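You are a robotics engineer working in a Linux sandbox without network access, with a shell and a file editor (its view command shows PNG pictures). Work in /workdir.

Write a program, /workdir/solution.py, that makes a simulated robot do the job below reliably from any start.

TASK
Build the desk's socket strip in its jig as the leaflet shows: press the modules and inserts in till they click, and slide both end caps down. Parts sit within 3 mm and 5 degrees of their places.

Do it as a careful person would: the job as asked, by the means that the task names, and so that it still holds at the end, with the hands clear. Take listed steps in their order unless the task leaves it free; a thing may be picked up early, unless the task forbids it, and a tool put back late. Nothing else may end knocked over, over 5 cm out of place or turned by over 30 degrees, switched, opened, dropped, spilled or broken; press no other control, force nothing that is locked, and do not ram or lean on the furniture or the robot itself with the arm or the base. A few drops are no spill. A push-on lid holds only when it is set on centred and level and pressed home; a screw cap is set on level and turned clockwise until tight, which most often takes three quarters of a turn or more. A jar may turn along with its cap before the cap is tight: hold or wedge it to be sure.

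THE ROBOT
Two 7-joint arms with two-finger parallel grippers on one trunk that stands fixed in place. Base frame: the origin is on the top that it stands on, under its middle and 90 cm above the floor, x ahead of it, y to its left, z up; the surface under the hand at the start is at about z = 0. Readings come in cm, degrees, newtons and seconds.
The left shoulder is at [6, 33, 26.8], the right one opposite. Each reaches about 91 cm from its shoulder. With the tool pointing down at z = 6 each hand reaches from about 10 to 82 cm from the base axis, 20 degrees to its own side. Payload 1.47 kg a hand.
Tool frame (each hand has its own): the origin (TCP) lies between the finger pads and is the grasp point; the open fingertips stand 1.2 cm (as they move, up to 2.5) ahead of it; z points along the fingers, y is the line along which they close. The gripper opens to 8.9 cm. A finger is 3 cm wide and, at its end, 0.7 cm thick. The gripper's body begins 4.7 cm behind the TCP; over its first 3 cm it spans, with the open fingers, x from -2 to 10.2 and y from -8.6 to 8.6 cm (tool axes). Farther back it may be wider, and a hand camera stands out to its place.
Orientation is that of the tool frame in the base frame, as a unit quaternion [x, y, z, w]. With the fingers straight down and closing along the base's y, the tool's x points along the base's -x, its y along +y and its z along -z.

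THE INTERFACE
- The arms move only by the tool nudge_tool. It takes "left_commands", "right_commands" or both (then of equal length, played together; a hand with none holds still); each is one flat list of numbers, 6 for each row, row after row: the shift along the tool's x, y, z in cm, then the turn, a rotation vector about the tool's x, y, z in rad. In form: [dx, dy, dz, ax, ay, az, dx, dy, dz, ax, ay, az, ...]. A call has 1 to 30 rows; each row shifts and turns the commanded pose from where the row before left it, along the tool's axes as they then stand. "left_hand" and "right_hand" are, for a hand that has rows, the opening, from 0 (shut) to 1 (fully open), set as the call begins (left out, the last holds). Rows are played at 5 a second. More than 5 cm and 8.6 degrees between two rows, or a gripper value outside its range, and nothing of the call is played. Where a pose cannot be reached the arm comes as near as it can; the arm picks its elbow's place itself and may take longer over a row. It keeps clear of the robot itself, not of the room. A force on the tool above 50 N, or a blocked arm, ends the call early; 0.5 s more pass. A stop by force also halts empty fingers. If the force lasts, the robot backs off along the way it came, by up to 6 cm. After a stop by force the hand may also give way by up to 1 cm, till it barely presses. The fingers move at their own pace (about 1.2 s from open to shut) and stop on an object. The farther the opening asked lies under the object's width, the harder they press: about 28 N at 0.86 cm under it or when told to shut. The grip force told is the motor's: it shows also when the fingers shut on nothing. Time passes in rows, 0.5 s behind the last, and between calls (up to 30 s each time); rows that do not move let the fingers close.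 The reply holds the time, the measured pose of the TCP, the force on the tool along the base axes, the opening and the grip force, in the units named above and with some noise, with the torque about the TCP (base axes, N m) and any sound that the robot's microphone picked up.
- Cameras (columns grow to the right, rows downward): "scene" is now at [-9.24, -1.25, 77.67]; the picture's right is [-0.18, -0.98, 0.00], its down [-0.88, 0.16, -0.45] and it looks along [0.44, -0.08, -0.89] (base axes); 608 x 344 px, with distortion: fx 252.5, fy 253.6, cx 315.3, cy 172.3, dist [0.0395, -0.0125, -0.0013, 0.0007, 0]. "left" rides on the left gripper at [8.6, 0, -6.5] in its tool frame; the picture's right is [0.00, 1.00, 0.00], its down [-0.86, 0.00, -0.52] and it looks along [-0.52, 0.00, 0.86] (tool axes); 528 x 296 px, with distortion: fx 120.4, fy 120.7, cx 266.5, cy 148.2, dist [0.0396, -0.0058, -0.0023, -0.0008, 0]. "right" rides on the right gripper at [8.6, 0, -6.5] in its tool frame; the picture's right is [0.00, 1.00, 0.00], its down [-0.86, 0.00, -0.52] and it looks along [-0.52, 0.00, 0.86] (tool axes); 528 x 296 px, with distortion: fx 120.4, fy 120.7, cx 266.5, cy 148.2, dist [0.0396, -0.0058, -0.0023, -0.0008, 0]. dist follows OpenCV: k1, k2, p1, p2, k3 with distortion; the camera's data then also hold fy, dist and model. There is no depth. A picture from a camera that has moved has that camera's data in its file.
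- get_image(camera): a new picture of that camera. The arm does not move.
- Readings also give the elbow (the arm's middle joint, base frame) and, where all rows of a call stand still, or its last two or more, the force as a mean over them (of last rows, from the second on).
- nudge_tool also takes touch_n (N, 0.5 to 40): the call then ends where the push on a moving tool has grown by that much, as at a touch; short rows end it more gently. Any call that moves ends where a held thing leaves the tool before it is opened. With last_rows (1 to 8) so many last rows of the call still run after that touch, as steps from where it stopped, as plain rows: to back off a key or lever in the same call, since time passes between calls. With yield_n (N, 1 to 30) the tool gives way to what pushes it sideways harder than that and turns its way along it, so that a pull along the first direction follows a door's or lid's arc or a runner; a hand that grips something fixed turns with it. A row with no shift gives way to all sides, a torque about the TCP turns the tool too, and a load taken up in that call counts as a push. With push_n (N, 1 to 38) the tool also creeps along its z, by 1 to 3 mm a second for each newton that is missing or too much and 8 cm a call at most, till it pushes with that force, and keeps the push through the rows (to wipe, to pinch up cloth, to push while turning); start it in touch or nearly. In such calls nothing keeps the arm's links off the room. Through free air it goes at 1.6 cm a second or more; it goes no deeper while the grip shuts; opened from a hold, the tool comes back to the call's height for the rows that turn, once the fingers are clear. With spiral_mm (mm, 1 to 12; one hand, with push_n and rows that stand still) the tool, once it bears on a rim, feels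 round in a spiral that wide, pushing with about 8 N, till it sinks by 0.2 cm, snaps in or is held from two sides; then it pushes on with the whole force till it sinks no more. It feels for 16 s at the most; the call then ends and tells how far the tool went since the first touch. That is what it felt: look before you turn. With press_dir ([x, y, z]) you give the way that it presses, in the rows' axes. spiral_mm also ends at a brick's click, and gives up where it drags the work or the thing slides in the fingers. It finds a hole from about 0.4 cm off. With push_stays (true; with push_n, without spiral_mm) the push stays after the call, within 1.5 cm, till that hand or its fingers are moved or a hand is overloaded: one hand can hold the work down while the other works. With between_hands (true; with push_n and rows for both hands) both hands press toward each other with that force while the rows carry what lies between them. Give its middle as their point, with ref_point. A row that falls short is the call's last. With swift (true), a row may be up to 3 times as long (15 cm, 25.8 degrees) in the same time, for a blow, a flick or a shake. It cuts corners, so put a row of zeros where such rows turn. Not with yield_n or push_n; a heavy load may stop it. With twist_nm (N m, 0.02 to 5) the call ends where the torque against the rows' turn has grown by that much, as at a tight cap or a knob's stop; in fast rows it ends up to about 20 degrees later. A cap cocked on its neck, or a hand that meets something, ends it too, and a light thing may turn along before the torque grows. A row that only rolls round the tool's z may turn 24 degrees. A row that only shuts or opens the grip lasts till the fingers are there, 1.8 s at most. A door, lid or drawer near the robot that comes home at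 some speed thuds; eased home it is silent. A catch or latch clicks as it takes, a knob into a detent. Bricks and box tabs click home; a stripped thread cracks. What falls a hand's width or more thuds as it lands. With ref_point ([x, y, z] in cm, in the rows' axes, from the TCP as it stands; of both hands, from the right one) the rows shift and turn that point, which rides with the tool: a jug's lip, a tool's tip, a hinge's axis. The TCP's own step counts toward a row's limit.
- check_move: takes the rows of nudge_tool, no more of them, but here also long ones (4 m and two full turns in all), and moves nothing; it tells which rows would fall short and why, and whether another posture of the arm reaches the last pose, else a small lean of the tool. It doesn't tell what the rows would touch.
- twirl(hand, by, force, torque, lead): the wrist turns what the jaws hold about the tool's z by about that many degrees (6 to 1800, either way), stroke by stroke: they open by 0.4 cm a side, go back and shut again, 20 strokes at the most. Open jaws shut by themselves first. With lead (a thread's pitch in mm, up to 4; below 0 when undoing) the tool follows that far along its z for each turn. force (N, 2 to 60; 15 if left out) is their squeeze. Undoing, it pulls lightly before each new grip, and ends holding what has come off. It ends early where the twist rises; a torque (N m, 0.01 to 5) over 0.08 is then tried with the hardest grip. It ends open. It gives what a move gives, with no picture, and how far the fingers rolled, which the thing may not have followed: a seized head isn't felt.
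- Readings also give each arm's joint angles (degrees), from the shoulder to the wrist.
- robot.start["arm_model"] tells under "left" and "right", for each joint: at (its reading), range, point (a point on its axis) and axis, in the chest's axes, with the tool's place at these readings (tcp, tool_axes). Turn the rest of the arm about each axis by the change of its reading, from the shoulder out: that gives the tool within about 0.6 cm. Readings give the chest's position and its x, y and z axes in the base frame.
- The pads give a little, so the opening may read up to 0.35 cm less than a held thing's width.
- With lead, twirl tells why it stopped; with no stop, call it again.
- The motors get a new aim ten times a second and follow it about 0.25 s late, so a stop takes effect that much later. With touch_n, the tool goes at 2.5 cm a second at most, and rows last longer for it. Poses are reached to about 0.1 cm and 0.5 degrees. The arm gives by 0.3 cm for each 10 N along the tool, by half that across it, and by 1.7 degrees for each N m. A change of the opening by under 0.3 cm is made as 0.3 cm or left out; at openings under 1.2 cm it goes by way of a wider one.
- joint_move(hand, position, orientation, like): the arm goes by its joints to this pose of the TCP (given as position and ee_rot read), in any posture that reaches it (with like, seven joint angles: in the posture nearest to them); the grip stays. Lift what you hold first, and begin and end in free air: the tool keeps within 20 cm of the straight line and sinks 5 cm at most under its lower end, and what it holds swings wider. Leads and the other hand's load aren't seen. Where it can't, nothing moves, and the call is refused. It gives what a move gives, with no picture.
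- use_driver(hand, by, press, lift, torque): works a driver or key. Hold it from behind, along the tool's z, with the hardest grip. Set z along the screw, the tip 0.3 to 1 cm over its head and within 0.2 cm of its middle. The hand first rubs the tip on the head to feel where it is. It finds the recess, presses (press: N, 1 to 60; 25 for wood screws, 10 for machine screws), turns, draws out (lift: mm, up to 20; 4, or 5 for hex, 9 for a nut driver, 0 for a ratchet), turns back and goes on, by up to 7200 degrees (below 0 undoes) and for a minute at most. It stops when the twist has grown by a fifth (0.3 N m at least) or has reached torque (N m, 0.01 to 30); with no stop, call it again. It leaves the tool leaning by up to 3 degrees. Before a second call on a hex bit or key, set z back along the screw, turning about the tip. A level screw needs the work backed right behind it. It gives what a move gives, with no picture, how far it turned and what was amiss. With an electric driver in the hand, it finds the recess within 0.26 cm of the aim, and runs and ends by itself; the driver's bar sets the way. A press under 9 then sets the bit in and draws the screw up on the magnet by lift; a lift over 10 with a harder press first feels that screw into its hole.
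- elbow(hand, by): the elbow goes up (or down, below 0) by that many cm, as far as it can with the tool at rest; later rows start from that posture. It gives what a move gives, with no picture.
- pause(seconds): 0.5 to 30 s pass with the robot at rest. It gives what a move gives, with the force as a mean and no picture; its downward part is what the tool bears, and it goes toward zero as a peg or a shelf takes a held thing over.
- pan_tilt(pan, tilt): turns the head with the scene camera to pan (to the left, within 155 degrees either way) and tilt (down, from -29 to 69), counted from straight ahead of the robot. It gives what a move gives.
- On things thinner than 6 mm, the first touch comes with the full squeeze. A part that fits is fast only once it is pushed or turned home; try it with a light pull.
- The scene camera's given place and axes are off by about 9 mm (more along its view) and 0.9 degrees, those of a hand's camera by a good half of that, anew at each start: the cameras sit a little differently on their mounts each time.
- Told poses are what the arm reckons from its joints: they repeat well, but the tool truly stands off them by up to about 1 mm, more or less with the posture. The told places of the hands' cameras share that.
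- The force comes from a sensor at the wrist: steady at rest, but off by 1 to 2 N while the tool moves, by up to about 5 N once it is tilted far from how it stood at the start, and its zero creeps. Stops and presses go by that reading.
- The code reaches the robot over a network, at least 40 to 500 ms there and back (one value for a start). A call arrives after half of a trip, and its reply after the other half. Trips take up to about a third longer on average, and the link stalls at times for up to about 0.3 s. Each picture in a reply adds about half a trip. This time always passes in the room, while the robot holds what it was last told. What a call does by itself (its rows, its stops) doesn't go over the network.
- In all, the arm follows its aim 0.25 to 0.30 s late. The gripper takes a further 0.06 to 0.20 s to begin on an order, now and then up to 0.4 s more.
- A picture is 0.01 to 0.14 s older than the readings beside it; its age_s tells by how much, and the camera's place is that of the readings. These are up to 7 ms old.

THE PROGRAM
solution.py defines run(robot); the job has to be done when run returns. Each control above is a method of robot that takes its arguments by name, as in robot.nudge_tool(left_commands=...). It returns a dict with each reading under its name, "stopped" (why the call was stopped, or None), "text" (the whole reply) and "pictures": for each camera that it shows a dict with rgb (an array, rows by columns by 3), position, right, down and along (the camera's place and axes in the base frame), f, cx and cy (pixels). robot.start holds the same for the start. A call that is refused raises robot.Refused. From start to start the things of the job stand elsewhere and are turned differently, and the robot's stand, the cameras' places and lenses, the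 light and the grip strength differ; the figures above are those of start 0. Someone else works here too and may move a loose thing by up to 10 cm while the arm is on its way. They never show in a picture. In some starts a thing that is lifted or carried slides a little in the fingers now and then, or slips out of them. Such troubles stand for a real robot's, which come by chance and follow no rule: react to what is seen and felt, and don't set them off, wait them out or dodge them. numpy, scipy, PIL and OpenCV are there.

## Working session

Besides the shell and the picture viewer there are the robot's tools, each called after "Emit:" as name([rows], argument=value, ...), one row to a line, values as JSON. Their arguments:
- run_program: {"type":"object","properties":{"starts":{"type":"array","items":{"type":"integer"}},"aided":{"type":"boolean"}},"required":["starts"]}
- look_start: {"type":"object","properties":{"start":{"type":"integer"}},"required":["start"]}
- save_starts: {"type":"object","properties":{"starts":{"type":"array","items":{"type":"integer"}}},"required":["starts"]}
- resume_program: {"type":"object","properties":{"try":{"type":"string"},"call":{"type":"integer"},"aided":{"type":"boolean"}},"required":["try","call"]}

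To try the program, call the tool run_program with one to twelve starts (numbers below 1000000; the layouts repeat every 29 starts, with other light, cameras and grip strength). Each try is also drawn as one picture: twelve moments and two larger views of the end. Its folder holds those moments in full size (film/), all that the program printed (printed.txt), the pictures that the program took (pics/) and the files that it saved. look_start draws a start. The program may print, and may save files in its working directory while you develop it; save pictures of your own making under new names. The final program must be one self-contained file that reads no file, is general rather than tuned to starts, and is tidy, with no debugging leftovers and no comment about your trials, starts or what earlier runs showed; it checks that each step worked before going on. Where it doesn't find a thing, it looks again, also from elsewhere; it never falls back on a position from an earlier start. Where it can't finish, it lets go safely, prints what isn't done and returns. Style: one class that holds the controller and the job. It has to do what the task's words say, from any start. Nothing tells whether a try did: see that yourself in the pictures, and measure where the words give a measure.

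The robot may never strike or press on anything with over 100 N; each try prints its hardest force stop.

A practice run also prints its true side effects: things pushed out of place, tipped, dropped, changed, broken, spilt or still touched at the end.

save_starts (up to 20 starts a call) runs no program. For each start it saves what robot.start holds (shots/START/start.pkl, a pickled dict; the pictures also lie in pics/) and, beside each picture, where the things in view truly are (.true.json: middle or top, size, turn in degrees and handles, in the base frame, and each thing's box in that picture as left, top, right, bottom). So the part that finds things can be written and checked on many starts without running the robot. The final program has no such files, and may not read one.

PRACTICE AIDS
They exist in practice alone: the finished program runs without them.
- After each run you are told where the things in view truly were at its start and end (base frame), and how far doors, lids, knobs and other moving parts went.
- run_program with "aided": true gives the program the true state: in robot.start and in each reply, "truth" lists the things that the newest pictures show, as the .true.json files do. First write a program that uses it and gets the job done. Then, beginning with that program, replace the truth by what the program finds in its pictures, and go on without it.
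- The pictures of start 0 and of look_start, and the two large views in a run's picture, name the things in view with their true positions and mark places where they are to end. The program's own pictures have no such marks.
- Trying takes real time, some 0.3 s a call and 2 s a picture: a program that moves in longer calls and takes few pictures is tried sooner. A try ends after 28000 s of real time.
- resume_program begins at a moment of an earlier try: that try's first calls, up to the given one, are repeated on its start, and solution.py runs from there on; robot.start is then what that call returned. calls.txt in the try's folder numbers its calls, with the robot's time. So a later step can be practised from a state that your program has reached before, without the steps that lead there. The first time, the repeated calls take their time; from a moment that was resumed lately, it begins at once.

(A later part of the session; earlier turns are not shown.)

```bash
cd /workdir && grep -v "^  \." runs/008_start26/log.txt | grep -v "^\[" | cut -c1-150
```

```text
calib left 9 0.83 [-0.01 -0.57  0.98] [0.28 0.5  0.15] [33.55  9.94  0.8 ] [26.52  9.94  4.4 ] -89.98 [ 0.09 -0.25  4.14]
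calib right 9 0.84 [0.67 0.12 0.75] [0.02 0.1  0.17] [33.58 10.03  0.8 ] [26.55  9.99  4.4 ] -89.99 [ 0.03 -0.27  4.12]
===== switch module call 43 cpu 8.79 missing {}
part switch module [37.55 -8.81  3.18] yaw 105.1 lean 0 g/a 2.9 su 0.85 sh 0.92
fit right axis 1 cost 0.1/0.5 tip [ 0.   0.  -1.8] z [ 0.  0. -1.]
approach 2 1.00 [ 0.01 -0.03 -0.05] 0.08 switch module [37.56 -8.85  3.13] yaw 105.2 lean 0 g/a 2.9 su 0.85 sh 0.92
load 0.67 24.47 [-0.03 -0.    0.06] [ 0.   -1.89  0.  ]
load 0.67 21.28 [-0.03 -0.    0.06] [ 0.  -1.9  0. ]
truth switch module [26.56 21.22 10.48] yaw -89.8 lean 0 [26.5, 21.2, 10.4] -90.00 0
load 0.73 35.53 [ 0.06 -0.   -0.03] [ 0.   -1.74  0.  ]
load 0.73 30.89 [ 0.06 -0.   -0.03] [ 0.   -1.73  0.  ]
truth switch module [26.57 21.28  8.53] yaw -89.8 lean 0 [26.5, 21.2, 8.5] -90.00 0
strip 0.81 [26.56  9.97  4.43] -90.03
entered 2.18 [-0.06  0.05  0.  ]
pressed 20 -0.04 1
===== fuse module call 68 cpu 9.22 missing {}
part fuse module [42.24 16.68  3.15] yaw 35.5 lean 0 g/a 3.9 su 0.94 sh 0.64
fit right axis 1 cost 0.4/0.4 tip [-0.55 -0.   -1.8 ] z [ 0. -0. -1.]
approach 2 0.73 [ 0.04 -0.   -0.07] 0.31 fuse module [42.28 16.67  3.08] yaw 35.2 lean 0 g/a 3.9 su 0.94 sh 0.64
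load 0.61 11.04 [ 0.49 -0.   -0.47] [-0.    2.04 -0.  ]
load 0.30 6.19 [ 1.19 -0.   -0.72] [ -0.   -12.83   0.  ]
truth fuse module [26.62 19.51 11.03] yaw 89.8 lean 2 [26.6, 18.9, 10.6] -90.00 0
load 0.67 9.41 [-0.44  0.    0.4 ] [ 0.   -3.23  0.  ]
load 0.67 8.18 [-0.45  0.    0.4 ] [-0.   -3.22  0.  ]
truth fuse module [26.55 18.38  8.22] yaw 90.2 lean 3 [26.5, 18.3, 8.2] -90.00 2
strip 0.84 [26.57  9.96  4.36] -89.99
entered 1.35 [-0.06 -0.01  0.  ]
pressed 20 0.05 1
===== white mains module call 93 cpu 9.65 missing {}
part white mains module [36.73 24.98  2.96] yaw -8.2 lean 0 g/a 4.0 su 0.96 sh 0.96
fit right axis 1 cost 0.2/0.2 tip [ 0.   0.  -1.8] z [ 0.  0. -1.]
approach 2 0.99 [0.01 0.02 0.  ] 0.18 white mains module [36.75 25.    2.96] yaw -8.1 lean 0 g/a 4.0 su 0.96 sh 0.96
load 0.75 36.74 [0.04 0.   0.01] [-0.   -0.27  0.  ]
load 0.75 31.95 [0.04 0.   0.01] [-0.   -0.27 -0.  ]
truth white mains module [26.6  15.56 10.27] yaw -89.8 lean 0 [26.6, 15.6, 10.2] -90.00 0
load 0.66 32.68 [-0.06  0.    0.1 ] [ 0.  -0.8 -0. ]
load 0.66 28.42 [-0.06  0.    0.1 ] [-0.   -0.81  0.  ]
truth white mains module [26.61 15.62  8.34] yaw -90.3 lean 0 [26.6, 15.6, 8.3] -90.00 0
strip 0.77 [26.58 10.    4.37] -89.95
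entered 1.74 [-0.05 -0.01  0.  ]
pressed 20 0.05 1
===== white mains module call 118 cpu 10.12 missing {}
part white mains module [41.65 -1.43  3.  ] yaw 134.2 lean 0 g/a 3.9 su 0.96 sh 0.95
fit right axis 1 cost 0.2/0.2 tip [ 0.  -0.  -1.8] z [ 0. -0. -1.]
approach 2 1.00 [ 0.01  0.02 -0.04] 0.22 white mains module [41.66 -1.41  2.96] yaw 134.4 lean 0 g/a 3.9 su 0.96 sh 0.95
load 0.63 33.39 [-0.08  0.    0.05] [ 0.   -0.91 -0.  ]
load 0.61 28.21 [-0.08  0.    0.06] [ 0.   -0.93  0.  ]
truth white mains module [26.53 11.08 10.29] yaw 90.4 lean 0 [26.5, 11.1, 10.3] -89.00 0
load 0.71 31.88 [-0.01  0.    0.02] [-0.   -0.47  0.  ]
load 0.71 27.73 [-0.01  0.    0.02] [ 0.   -0.44 -0.  ]
truth white mains module [26.6  11.12  8.35] yaw 89.9 lean 0 [26.6, 11.1, 8.3] -90.00 0
strip 0.84 [26.54  9.99  4.45] -89.94
entered 1.23 [-0.04  0.01  0.  ]
pressed 20 -0.06 1
===== red mains module call 143 cpu 10.53 missing {}
part red mains module [32.32 34.88  2.97] yaw 70.7 lean 0 g/a 3.8 su 0.95 sh 0.93
fit left axis 1 cost 1.4/1.9 tip [ 0.  -0.  -1.8] z [ 0. -0. -1.]
refused it found no way there; nothing moved
approach 2 0.96 [-0.02 -0.02 -0.02] 0.07 red mains module [32.31 34.87  2.95] yaw 70.6 lean 0 g/a 3.8 su 0.95 sh 0.93
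load 0.70 80.77 [ 0.05 -0.   -0.02] [0.   0.37 0.  ]
load 0.71 70.77 [ 0.04 -0.   -0.01] [0.   0.34 0.  ]
truth red mains module [26.54  6.56 10.26] yaw -90.0 lean 0 [26.5, 6.6, 10.2] 90.00 0
load 0.63 72.11 [ 0.03 -0.    0.02] [ 0.   -0.02  0.  ]
load 0.61 61.09 [ 0.03 -0.    0.01] [-0.    0.02  0.  ]
truth red mains module [26.52  6.68  8.46] yaw -89.9 lean 0 [26.5, 6.7, 8.4] 90.00 0
strip 0.85 [26.5   9.93  4.42] -89.92
entered 0.95 [0.03 0.01 0.  ]
pressed 20 -0.00 1
===== charging module call 171 cpu 11.04 missing {}
study [34.95  6.06  2.94]
part charging module [34.92  6.04  2.96] yaw 47.6 lean 0 g/a 3.7 su 0.93 sh 0.89
fit left axis 1 cost 0.4/0.5 tip [-0.55 -0.   -1.8 ] z [ 0. -0. -1.]
approach 2 0.82 [-0.02  0.   -0.02] 0.13 charging module [34.91  6.05  2.93] yaw 47.4 lean 0 g/a 3.7 su 0.93 sh 0.89
load 0.93 31.79 [ 0.03 -0.    0.04] [ 0.   -1.25 -0.  ]
load 0.93 27.64 [ 0.03 -0.    0.04] [-0.   -1.26 -0.  ]
truth charging module [26.48  3.22 10.3 ] yaw 89.9 lean 0 [26.5, 3.3, 10.2] -90.00 0
load 0.84 8.79 [-0.12  0.    0.09] [-0.    2.53 -0.  ]
load 0.40 5.03 [-1.04 -0.    1.3 ] [  0.   -43.38  -0.  ]
truth charging module [26.52  3.13  8.38] yaw 90.3 lean 0 [26.5, 3.2, 8.3] -90.00 1
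strip 0.95 [26.47  9.94  4.42] -89.93
entered 1.49 [0.03 0.01 0.  ]
pressed 20 0.01 1
===== network module call 206 cpu 12.71 missing {}
part network module [ 39.74 -19.82   3.  ] yaw 43.5 lean 0 g/a 3.9 su 0.92 sh 0.88
fit left axis 1 cost 0.2/0.2 tip [ 0.  -0.  -1.8] z [ 0. -0. -1.]
approach 2 0.84 [-0.05 -0.04  0.  ] 0.20 network module [ 39.69 -19.86   3.  ] yaw 43.7 lean 0 g/a 3.9 su 0.92 sh 0.88
load 0.70 70.98 [ 0.02  0.   -0.01] [-0.   -0.26 -0.  ]
load 0.70 61.72 [ 0.02 -0.   -0.01] [-0.   -0.24 -0.  ]
truth network module [26.44 -0.11 10.29] yaw 90.2 lean 0 [26.4, 0.0, 10.2] 90.00 0
load 0.68 66.54 [-0.05  0.   -0.01] [ 0.   -1.55  0.  ]
load 0.70 60.28 [-0.05  0.   -0.01] [ 0.   -1.53  0.  ]
truth network module [26.53 -0.25  8.34] yaw 90.0 lean 0 [26.5, -0.2, 8.3] 90.00 0
strip 0.93 [26.48  9.92  4.42] -89.87
entered 1.37 [-0.04  0.04  0.  ]
pressed 20 0.01 1
===== network insert call 231 cpu 13.16 missing {}
part network insert [46.05  4.36  2.06] yaw 133.0 lean 0 g/a 3.8 su 0.93 sh 0.95
fit left axis 1 cost 0.7/0.7 tip [ 0.   0.  -1.3] z [ 0.  0. -1.]
approach 2 0.98 [-0.01 -0.03  0.03] 1.38 network insert [46.04  4.34  2.09] yaw 131.6 lean 0 g/a 3.8 su 0.93 sh 0.95
load 0.80 11.68 [ 0.92 -0.   -0.75] [-0.    0.05 -0.  ]
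load 0.70 8.78 [ 0.97 -0.   -0.79] [ 0.   -0.25 -0.  ]
truth network insert [26.46  1.8  10.13] yaw -90.2 lean 0 [26.5, 0.9, 9.3] -90.00 0
SETBACK the network insert has slid too far in the fingers
load 0.82 10.10 [-0.91 -0.    0.69] [ 0.   -1.09 -0.  ]
load 0.82 8.79 [-0.91  0.    0.69] [ 0.   -1.06  0.  ]
truth network insert [ 27.18 -12.79   8.66] yaw -119.9 lean 1 [27.1, -12.7, 8.5] -120.00 0
===== network insert call 249 cpu 13.58 missing {'network insert': 1}
study [ 27.57 -11.97   1.98]
part network insert [ 27.49 -12.01   2.07] yaw 60.6 lean 0 g/a 3.4 su 0.88 sh 0.92
fit left axis 1 cost 0.5/0.7 tip [ 0.   0.  -1.3] z [ 0.  0. -1.]
approach 2 1.00 [0.03 0.01 0.04] 1.28 network insert [ 27.52 -12.     2.11] yaw 59.3 lean 0 g/a 3.4 su 0.88 sh 0.92
load 0.77 11.03 [-0.18 -0.    0.13] [0.   1.63 0.  ]
load 0.77 9.59 [-0.18  0.    0.14] [0.   1.61 0.  ]
truth network insert [26.45  1.07  9.26] yaw 90.0 lean 2 [26.4, 1.0, 9.3] -91.00 0
load 0.83 11.22 [ 0.08  0.   -0.06] [-0.   -0.87  0.  ]
load 0.91 10.65 [ 0.08  0.   -0.06] [-0.   -0.91  0.  ]
truth network insert [26.56  0.87  8.39] yaw 90.5 lean 0 [26.5, 0.8, 8.4] -90.00 2
strip 0.90 [26.46  9.96  4.43] -89.95
entered 1.18 [ 0.12  0.18 -0.  ]
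pressed 24 -0.02 1
===== network insert call 286 cpu 14.80 missing {}
part network insert [46.74 22.08  2.04] yaw 117.3 lean 0 g/a 3.3 su 0.87 sh 0.86
fit left axis 1 cost 0.7/0.7 tip [-0.55  0.   -1.3 ] z [ 0.  0. -1.]
approach 2 0.84 [ 0.01 -0.03  0.02] 0.68 network insert [46.75 22.05  2.06] yaw 117.9 lean 0 g/a 3.3 su 0.87 sh 0.86
load 0.70 6.45 [-0.02  0.    0.02] [ 0.    1.02 -0.  ]
load 0.90 7.25 [ 0.77  0.   -0.55] [ 0.    4.44 -0.  ]
truth network insert [26.38 -2.1   9.93] yaw 90.2 lean 5 [26.4, -1.2, 9.3] 90.00 0
SETBACK the network insert has slid too far in the fingers
load 0.90 11.81 [-0.85 -0.    0.62] [ 0. -3. -0.]
load 0.90 10.27 [-0.86 -0.    0.63] [-0. -3. -0.]
truth network insert [ 28.11 -11.16   8.83] yaw 59.8 lean 3 [28.1, -11.2, 8.8] 59.00 5
===== network insert call 304 cpu 15.14 missing {'network insert': 1}
study [ 27.57 -11.97   1.98]
part network insert [ 27.52 -12.07   2.07] yaw 59.4 lean 0 g/a 3.4 su 0.88 sh 0.93
fit left axis 1 cost 0.7/0.7 tip [-0.55 -0.   -1.3 ] z [ 0. -0. -1.]
approach 2 0.98 [-0.01  0.01  0.  ] 1.09 network insert [ 27.52 -12.05   2.07] yaw 60.5 lean 0 g/a 3.4 su 0.88 sh 0.93
load 0.58 8.31 [ 0.31  0.   -0.47] [-0.   10.16  0.  ]
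load 0.64 7.83 [ 0.35  0.   -0.5 ] [ 0.   10.42  0.  ]
truth network insert [26.43 -0.7   9.87] yaw 90.2 lean 10 [26.4, -1.1, 9.3] 90.00 0
SETBACK the network insert has slid too far in the fingers
load 0.91 9.76 [-0.79  0.    0.57] [-0.   1.3 -0. ]
load 0.83 7.78 [-0.79 -0.    0.57] [0.  1.3 0. ]
truth network insert [ 26.92 -12.54   8.94] yaw 40.1 lean 1 [27.1, -12.3, 8.9] 40.00 10
===== network insert call 333 cpu 16.30 missing {'network insert': 1}
study [ 27.57 -11.97   1.98]
part network insert [ 27.58 -12.02   2.07] yaw 40.7 lean 0 g/a 3.4 su 0.89 sh 0.94
fit left axis 1 cost 0.7/1.0 tip [-0.55  0.   -1.3 ] z [ 0.  0. -1.]
approach 2 1.00 [ 0.01  0.02 -0.03] 1.15 network insert [ 27.59 -12.     2.04] yaw 39.5 lean 0 g/a 3.4 su 0.89 sh 0.94
load 0.70 6.12 [-0.02  0.    0.02] [-0.    0.87 -0.  ]
load 0.70 5.30 [ 0.23 -0.   -0.16] [-0.    1.94 -0.  ]
truth network insert [26.52 -1.24  9.41] yaw 89.8 lean 0 [26.5, -1.1, 9.4] 90.00 0
load 1.00 5.64 [-0.11 -0.    0.07] [0.   1.16 0.  ]
load 1.00 4.90 [-0.12  0.    0.07] [0.   1.18 0.  ]
truth network insert [26.43 -1.28  8.41] yaw 90.5 lean 0 [26.4, -1.2, 8.3] 90.00 0
strip 0.72 [26.57  9.92  4.46] -89.90
entered 0.87 [0.02 0.   0.  ]
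pressed 24 -0.07 1
===== end cap call 369 cpu 17.43 missing {}
study [26.14 28.24  3.14]
refused it found no way there; nothing moved
part end cap [26.14 28.28  3.14] yaw -173.4 lean 0 g/a 4.1 su 0.98 sh 0.88
fit right axis 1 cost 0.1/0.4 tip [ 0.  -0.  -1.8] z [ 0. -0. -1.]
approach 2 0.94 [-0.01 -0.02 -0.  ] 0.15 end cap [26.13 28.26  3.13] yaw -173.2 lean 0 g/a 4.1 su 0.98 sh 0.88
load 0.84 91.11 [ 0.05 -0.    0.03] [ 0.   -2.22  0.  ]
load 0.84 79.33 [ 0.05 -0.    0.03] [-0.   -2.23 -0.  ]
truth end cap [26.5  23.65 10.47] yaw 90.0 lean 0 [26.5, 23.7, 10.4] 90.00 0
load 0.80 74.25 [ 0.09  0.   -0.02] [ 0.   -2.32 -0.  ]
load 0.80 64.57 [ 0.09 -0.   -0.01] [ 0.   -2.31 -0.  ]
truth end cap [26.6  23.68  8.6 ] yaw 90.2 lean 0 [26.6, 23.7, 8.6] 90.00 0
strip 0.83 [26.57 10.03  4.45] -89.65
entered 2.63 [-0.06 -0.01  0.  ]
pressed 10 -0.03 0
===== end cap call 409 cpu 19.27 missing {}
study [19.71  3.15  3.11]
part end cap [19.78  3.19  3.15] yaw 1.5 lean 0 g/a 4.0 su 0.99 sh 0.83
fit right axis 1 cost 0.1/0.2 tip [ 0.  -0.  -1.8] z [ 0. -0. -1.]
approach 2 0.99 [-0.01 -0.02 -0.08] 0.08 end cap [19.77  3.17  3.07] yaw 1.4 lean 0 g/a 4.0 su 0.99 sh 0.83
load 0.93 99.76 [ 0.2  -0.   -0.23] [-0.   -2.88  0.  ]
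load 0.93 86.75 [ 0.2  -0.   -0.23] [ 0.   -2.88 -0.  ]
truth end cap [26.65 -3.88 10.72] yaw -89.4 lean 3 [26.6, -3.7, 10.5] -89.00 0
load 0.93 83.72 [-0.05 -0.    0.16] [ 0.    0.68 -0.  ]
load 0.93 72.80 [-0.05 -0.    0.16] [ 0.    0.69 -0.  ]
truth end cap [26.72 -3.62  8.66] yaw -89.9 lean 0 [26.7, -3.5, 8.4] -90.00 3
strip 0.40 [26.56  9.71  4.68] -90.59
entered 2.64 [0.08 0.16 0.  ]
pressed 10 -0.26 0
pressed 17 -0.27 0
pressed 23 -0.28 0
SETBACK the end cap does not go all the way down
===== end cap call 447 cpu 21.40 missing {'end cap': 1}
study [26.66 -3.72  5.45]
part end cap [26.58 -3.8   3.13] yaw -89.5 lean 0 g/a 2.6 su 0.97 sh 0.80
pressed 10 -0.24 0
gone? network insert 0.67 7.20
```

```bash
cd /workdir && grep -B1 "push_n" runs/008_start26/log.txt | grep -v "^--" | sed -E 's/stopped in row ([0-9]+) \((left|right) hand\)/stop\1/' | cut -c1-150; tail -22 runs/008_start26/log.txt | cut -c1-150
```

```text
  .59 t99.0 nudge r [26.51, 21.18, 8.44] F[-0.2, -0.3, -0.8] w4.88/27.7 {'touch_n': 4} stop6: the force on the tool changed by as much as was asked; t
  .60 t105.4 nudge r [26.51, 21.21, 6.94] F[-0.3, 0.6, 0.0] w4.88/27.5 {'push_n': 8, 'spiral_mm': 3} stop5: it sank and bears again, or is held from t
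  .65 t112.3 nudge r [26.53, 20.9, 8.91] F[-0.3, 0.1, 0.5] w3.16/0.1 {'touch_n': 4} stop8: the force on the tool changed by as much as was asked; the 
  .66 t114.5 nudge r [26.59, 20.92, 7.85] F[-2.8, -8.2, 19.9] w3.28/2.9 {'push_n': 20}  ['heard: snap']
  .90 t149.8 nudge r [26.54, 18.71, 9.24] F[-0.1, -0.4, -0.3] w3.16/0.0 {'touch_n': 4} stop7: the force on the tool changed by as much as was asked; t
  .91 t152.1 nudge r [26.61, 18.71, 7.88] F[-4.0, -8.1, 17.4] w3.28/3.4 {'push_n': 20}  ['heard: snap']
  .109 t180.0 nudge r [26.54, 15.62, 8.45] F[-0.5, -0.3, -0.3] w4.88/27.4 {'touch_n': 4} stop5: the force on the tool changed by as much as was asked;
  .110 t183.2 nudge r [26.53, 15.63, 7.33] F[-0.2, -0.1, -0.1] w4.88/27.6 {'push_n': 8, 'spiral_mm': 3} stop5: it sank and bears again, or is held fro
  .115 t189.8 nudge r [26.53, 15.23, 9.26] F[-0.4, 0.1, -0.2] w3.16/0.1 {'touch_n': 4} stop7: the force on the tool changed by as much as was asked; t
  .116 t192.1 nudge r [26.59, 15.29, 7.88] F[-1.9, -8.1, 16.5] w3.24/2.2 {'push_n': 20}  ['heard: snap']
  .140 t229.7 nudge r [26.59, 10.76, 9.25] F[-0.2, 0.1, -0.4] w3.16/0.0 {'touch_n': 4} stop7: the force on the tool changed by as much as was asked; t
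  .141 t231.9 nudge r [26.64, 10.81, 7.86] F[-2.1, -7.7, 17.4] w3.24/2.3 {'push_n': 20}  ['heard: snap']
  .168 t272.9 nudge l [26.5, 6.16, 9.26] F[-0.1, 0.5, 0.6] w3.16/0.0 {'touch_n': 4} stop7: the force on the tool changed by as much as was asked; the 
  .169 t275.2 nudge l [26.57, 6.11, 7.88] F[-4.5, 6.7, 18.1] w3.31/4.0 {'push_n': 20}  ['heard: snap']
  .203 t321.9 nudge l [26.55, 2.78, 9.55] F[0.1, 0.1, -0.4] w3.16/0.0 {'touch_n': 4} stop6: the force on the tool changed by as much as was asked; the
  .204 t324.1 nudge l [26.61, 2.7, 7.9] F[-1.3, 5.3, 16.1] w3.24/1.8 {'push_n': 20}  ['heard: snap']
  .228 t360.3 nudge l [26.57, -0.57, 9.29] F[0.0, 0.5, 0.5] w3.2/0.1 {'touch_n': 4} stop7: the force on the tool changed by as much as was asked; the 
  .229 t362.5 nudge l [26.6, -0.63, 7.89] F[-2.8, 6.1, 17.5] w3.31/2.7 {'push_n': 20}  ['heard: snap']
  .277 t433.8 nudge l [26.47, 0.81, 8.86] F[0.1, 0.1, -0.3] w1.87/28.1 {'touch_n': 4} stop4: the force on the tool changed by as much as was asked; th
  .278 t451.4 nudge l [26.59, 0.92, 7.96] F[2.7, -0.8, 3.3] w1.87/27.5 {'push_n': 8, 'spiral_mm': 3}  ['the left tool went since the first touch: [0.0
  .283 t458.8 nudge l [26.49, 0.53, 8.9] F[-0.1, 0.1, 0.8] w0.0/23.3 {'touch_n': 4} stop8: the force on the tool changed by as much as was asked; the 
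  .284 t461.0 nudge l [26.47, 0.5, 8.75] F[-5.6, 7.9, 23.5] w0.0/21.6 {'push_n': 24}  ['heard: snap']
  .366 t579.0 nudge l [26.66, -1.69, 8.92] F[-0.1, 0.1, 0.9] w0.0/21.7 {'touch_n': 4} stop8: the force on the tool changed by as much as was asked; th
  .367 t581.3 nudge l [26.67, -1.73, 8.73] F[-5.0, 8.1, 22.8] w0.0/21.9 {'push_n': 24}  ['heard: snap']
  .406 t638.3 nudge r [26.47, 24.21, 7.9] F[0.0, 0.2, 0.4] w3.2/0.1 {'touch_n': 4} stop11: the force on the tool changed by as much as was asked; the 
  .407 t640.5 nudge r [26.49, 24.25, 7.89] F[-0.8, -3.6, 9.2] w3.24/0.3 {'push_n': 10}  
  .436 t681.9 nudge r [26.4, -3.66, 9.46] F[-0.1, 1.1, -0.3] w5.19/27.1 {'touch_n': 4} stop4: the force on the tool changed by as much as was asked; t
  .437 t686.1 nudge r [26.5, -3.59, 6.89] F[0.0, 1.6, -3.0] w5.19/26.9 {'push_n': 8, 'spiral_mm': 3} stop5: it sank and bears again, or is held from t
  .442 t693.8 nudge r [26.43, -4.41, 7.89] F[-0.3, 0.2, 0.1] w3.2/0.0 {'touch_n': 4} stop11: the force on the tool changed by as much as was asked; th
  .443 t696.1 nudge r [26.48, -4.37, 7.88] F[-2.4, -2.0, 10.5] w3.28/2.2 {'push_n': 10}  
pressed 10 -0.26 0
  .444 t698.3 nudge r [26.5, -4.38, 7.87] F[-4.2, -5.1, 17.9] w3.31/3.0 {'push_n': 17}  
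pressed 17 -0.27 0
  .445 t700.6 nudge r [26.52, -4.37, 7.86] F[-4.4, -9.3, 23.5] w3.35/4.5 {'push_n': 23}  
  .461 t726.5 nudge r [26.43, -4.38, 7.9] F[-0.2, 0.0, 0.0] w3.16/0.0 {'touch_n': 4} stop11: the force on the tool changed by as much as was asked; th
  .462 t728.7 nudge r [26.48, -4.34, 7.9] F[-2.5, -0.8, 8.6] w3.2/1.5 {'push_n': 10}  
  .453 t710.1 joint r [28.27, -1.93, 9.86] F[0.0, 0.3, -0.6] w8.89/0.2   
  .454 pic 107
  .455 t712.5 joint r [25.44, -1.64, 9.87] F[-0.2, 0.2, -0.5] w8.89/0.1   
  .456 pic 108
  .457 t715.0 joint r [24.36, -4.27, 9.8] F[-0.1, 0.2, -0.6] w8.89/0.1   
  .458 pic 109
[26.57 -4.47  1.5 ] 0.35 end cap [26.58 -3.8   3.13] yaw -89.5 lean 0 g/a 2.6 su 0.97 sh 0.80
part end cap [26.58 -3.8   3.13] yaw -89.5 lean 0 g/a 2.6 su 0.97 sh 0.80
  .459 t717.2 nudge r [24.33, -4.19, 9.86] F[-0.3, 0.2, -0.4] w3.16/0.1 {'right_hand': 0.36}  
  .460 t723.5 joint r [26.41, -4.41, 10.68] F[-0.1, 0.3, -0.3] w3.16/0.1   
  .461 t726.5 nudge r [26.43, -4.38, 7.9] F[-0.2, 0.0, 0.0] w3.16/0.0 {'touch_n': 4} stopped in row 11 (right hand): the force on the tool changed by 
  .462 t728.7 nudge r [26.48, -4.34, 7.9] F[-2.5, -0.8, 8.6] w3.2/1.5 {'push_n': 10}  
pressed 10 -0.24 0
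  .463 t729.9 nudge r [26.4, -4.45, 10.21] F[-0.2, 0.4, -0.4] w3.16/0.0   
  .464 t731.7 nudge r [26.42, -4.44, 10.19] F[-0.2, 0.1, -0.5] w8.89/0.0 {'right_hand': 1.0}  
  .465 t734.1 joint r [21.91, 2.69, 15.23] F[-0.2, 0.3, -0.2] w8.89/0.0   
  .466 pic 110
  .467 t735.8 joint r [22.08, 16.71, 15.22] F[-0.1, 0.0, -0.5] w8.89/0.0   
  .468 pic 111
gone? network insert 0.67 7.20
  .469 t739.4 joint r [20.84, -53.37, 38.0] F[-0.1, 0.4, -0.4] w8.89/0.0   
  .470 t740.4 joint r [19.98, -57.31, 36.0] F[-0.1, -0.2, -0.4] w8.89/0.0   
```

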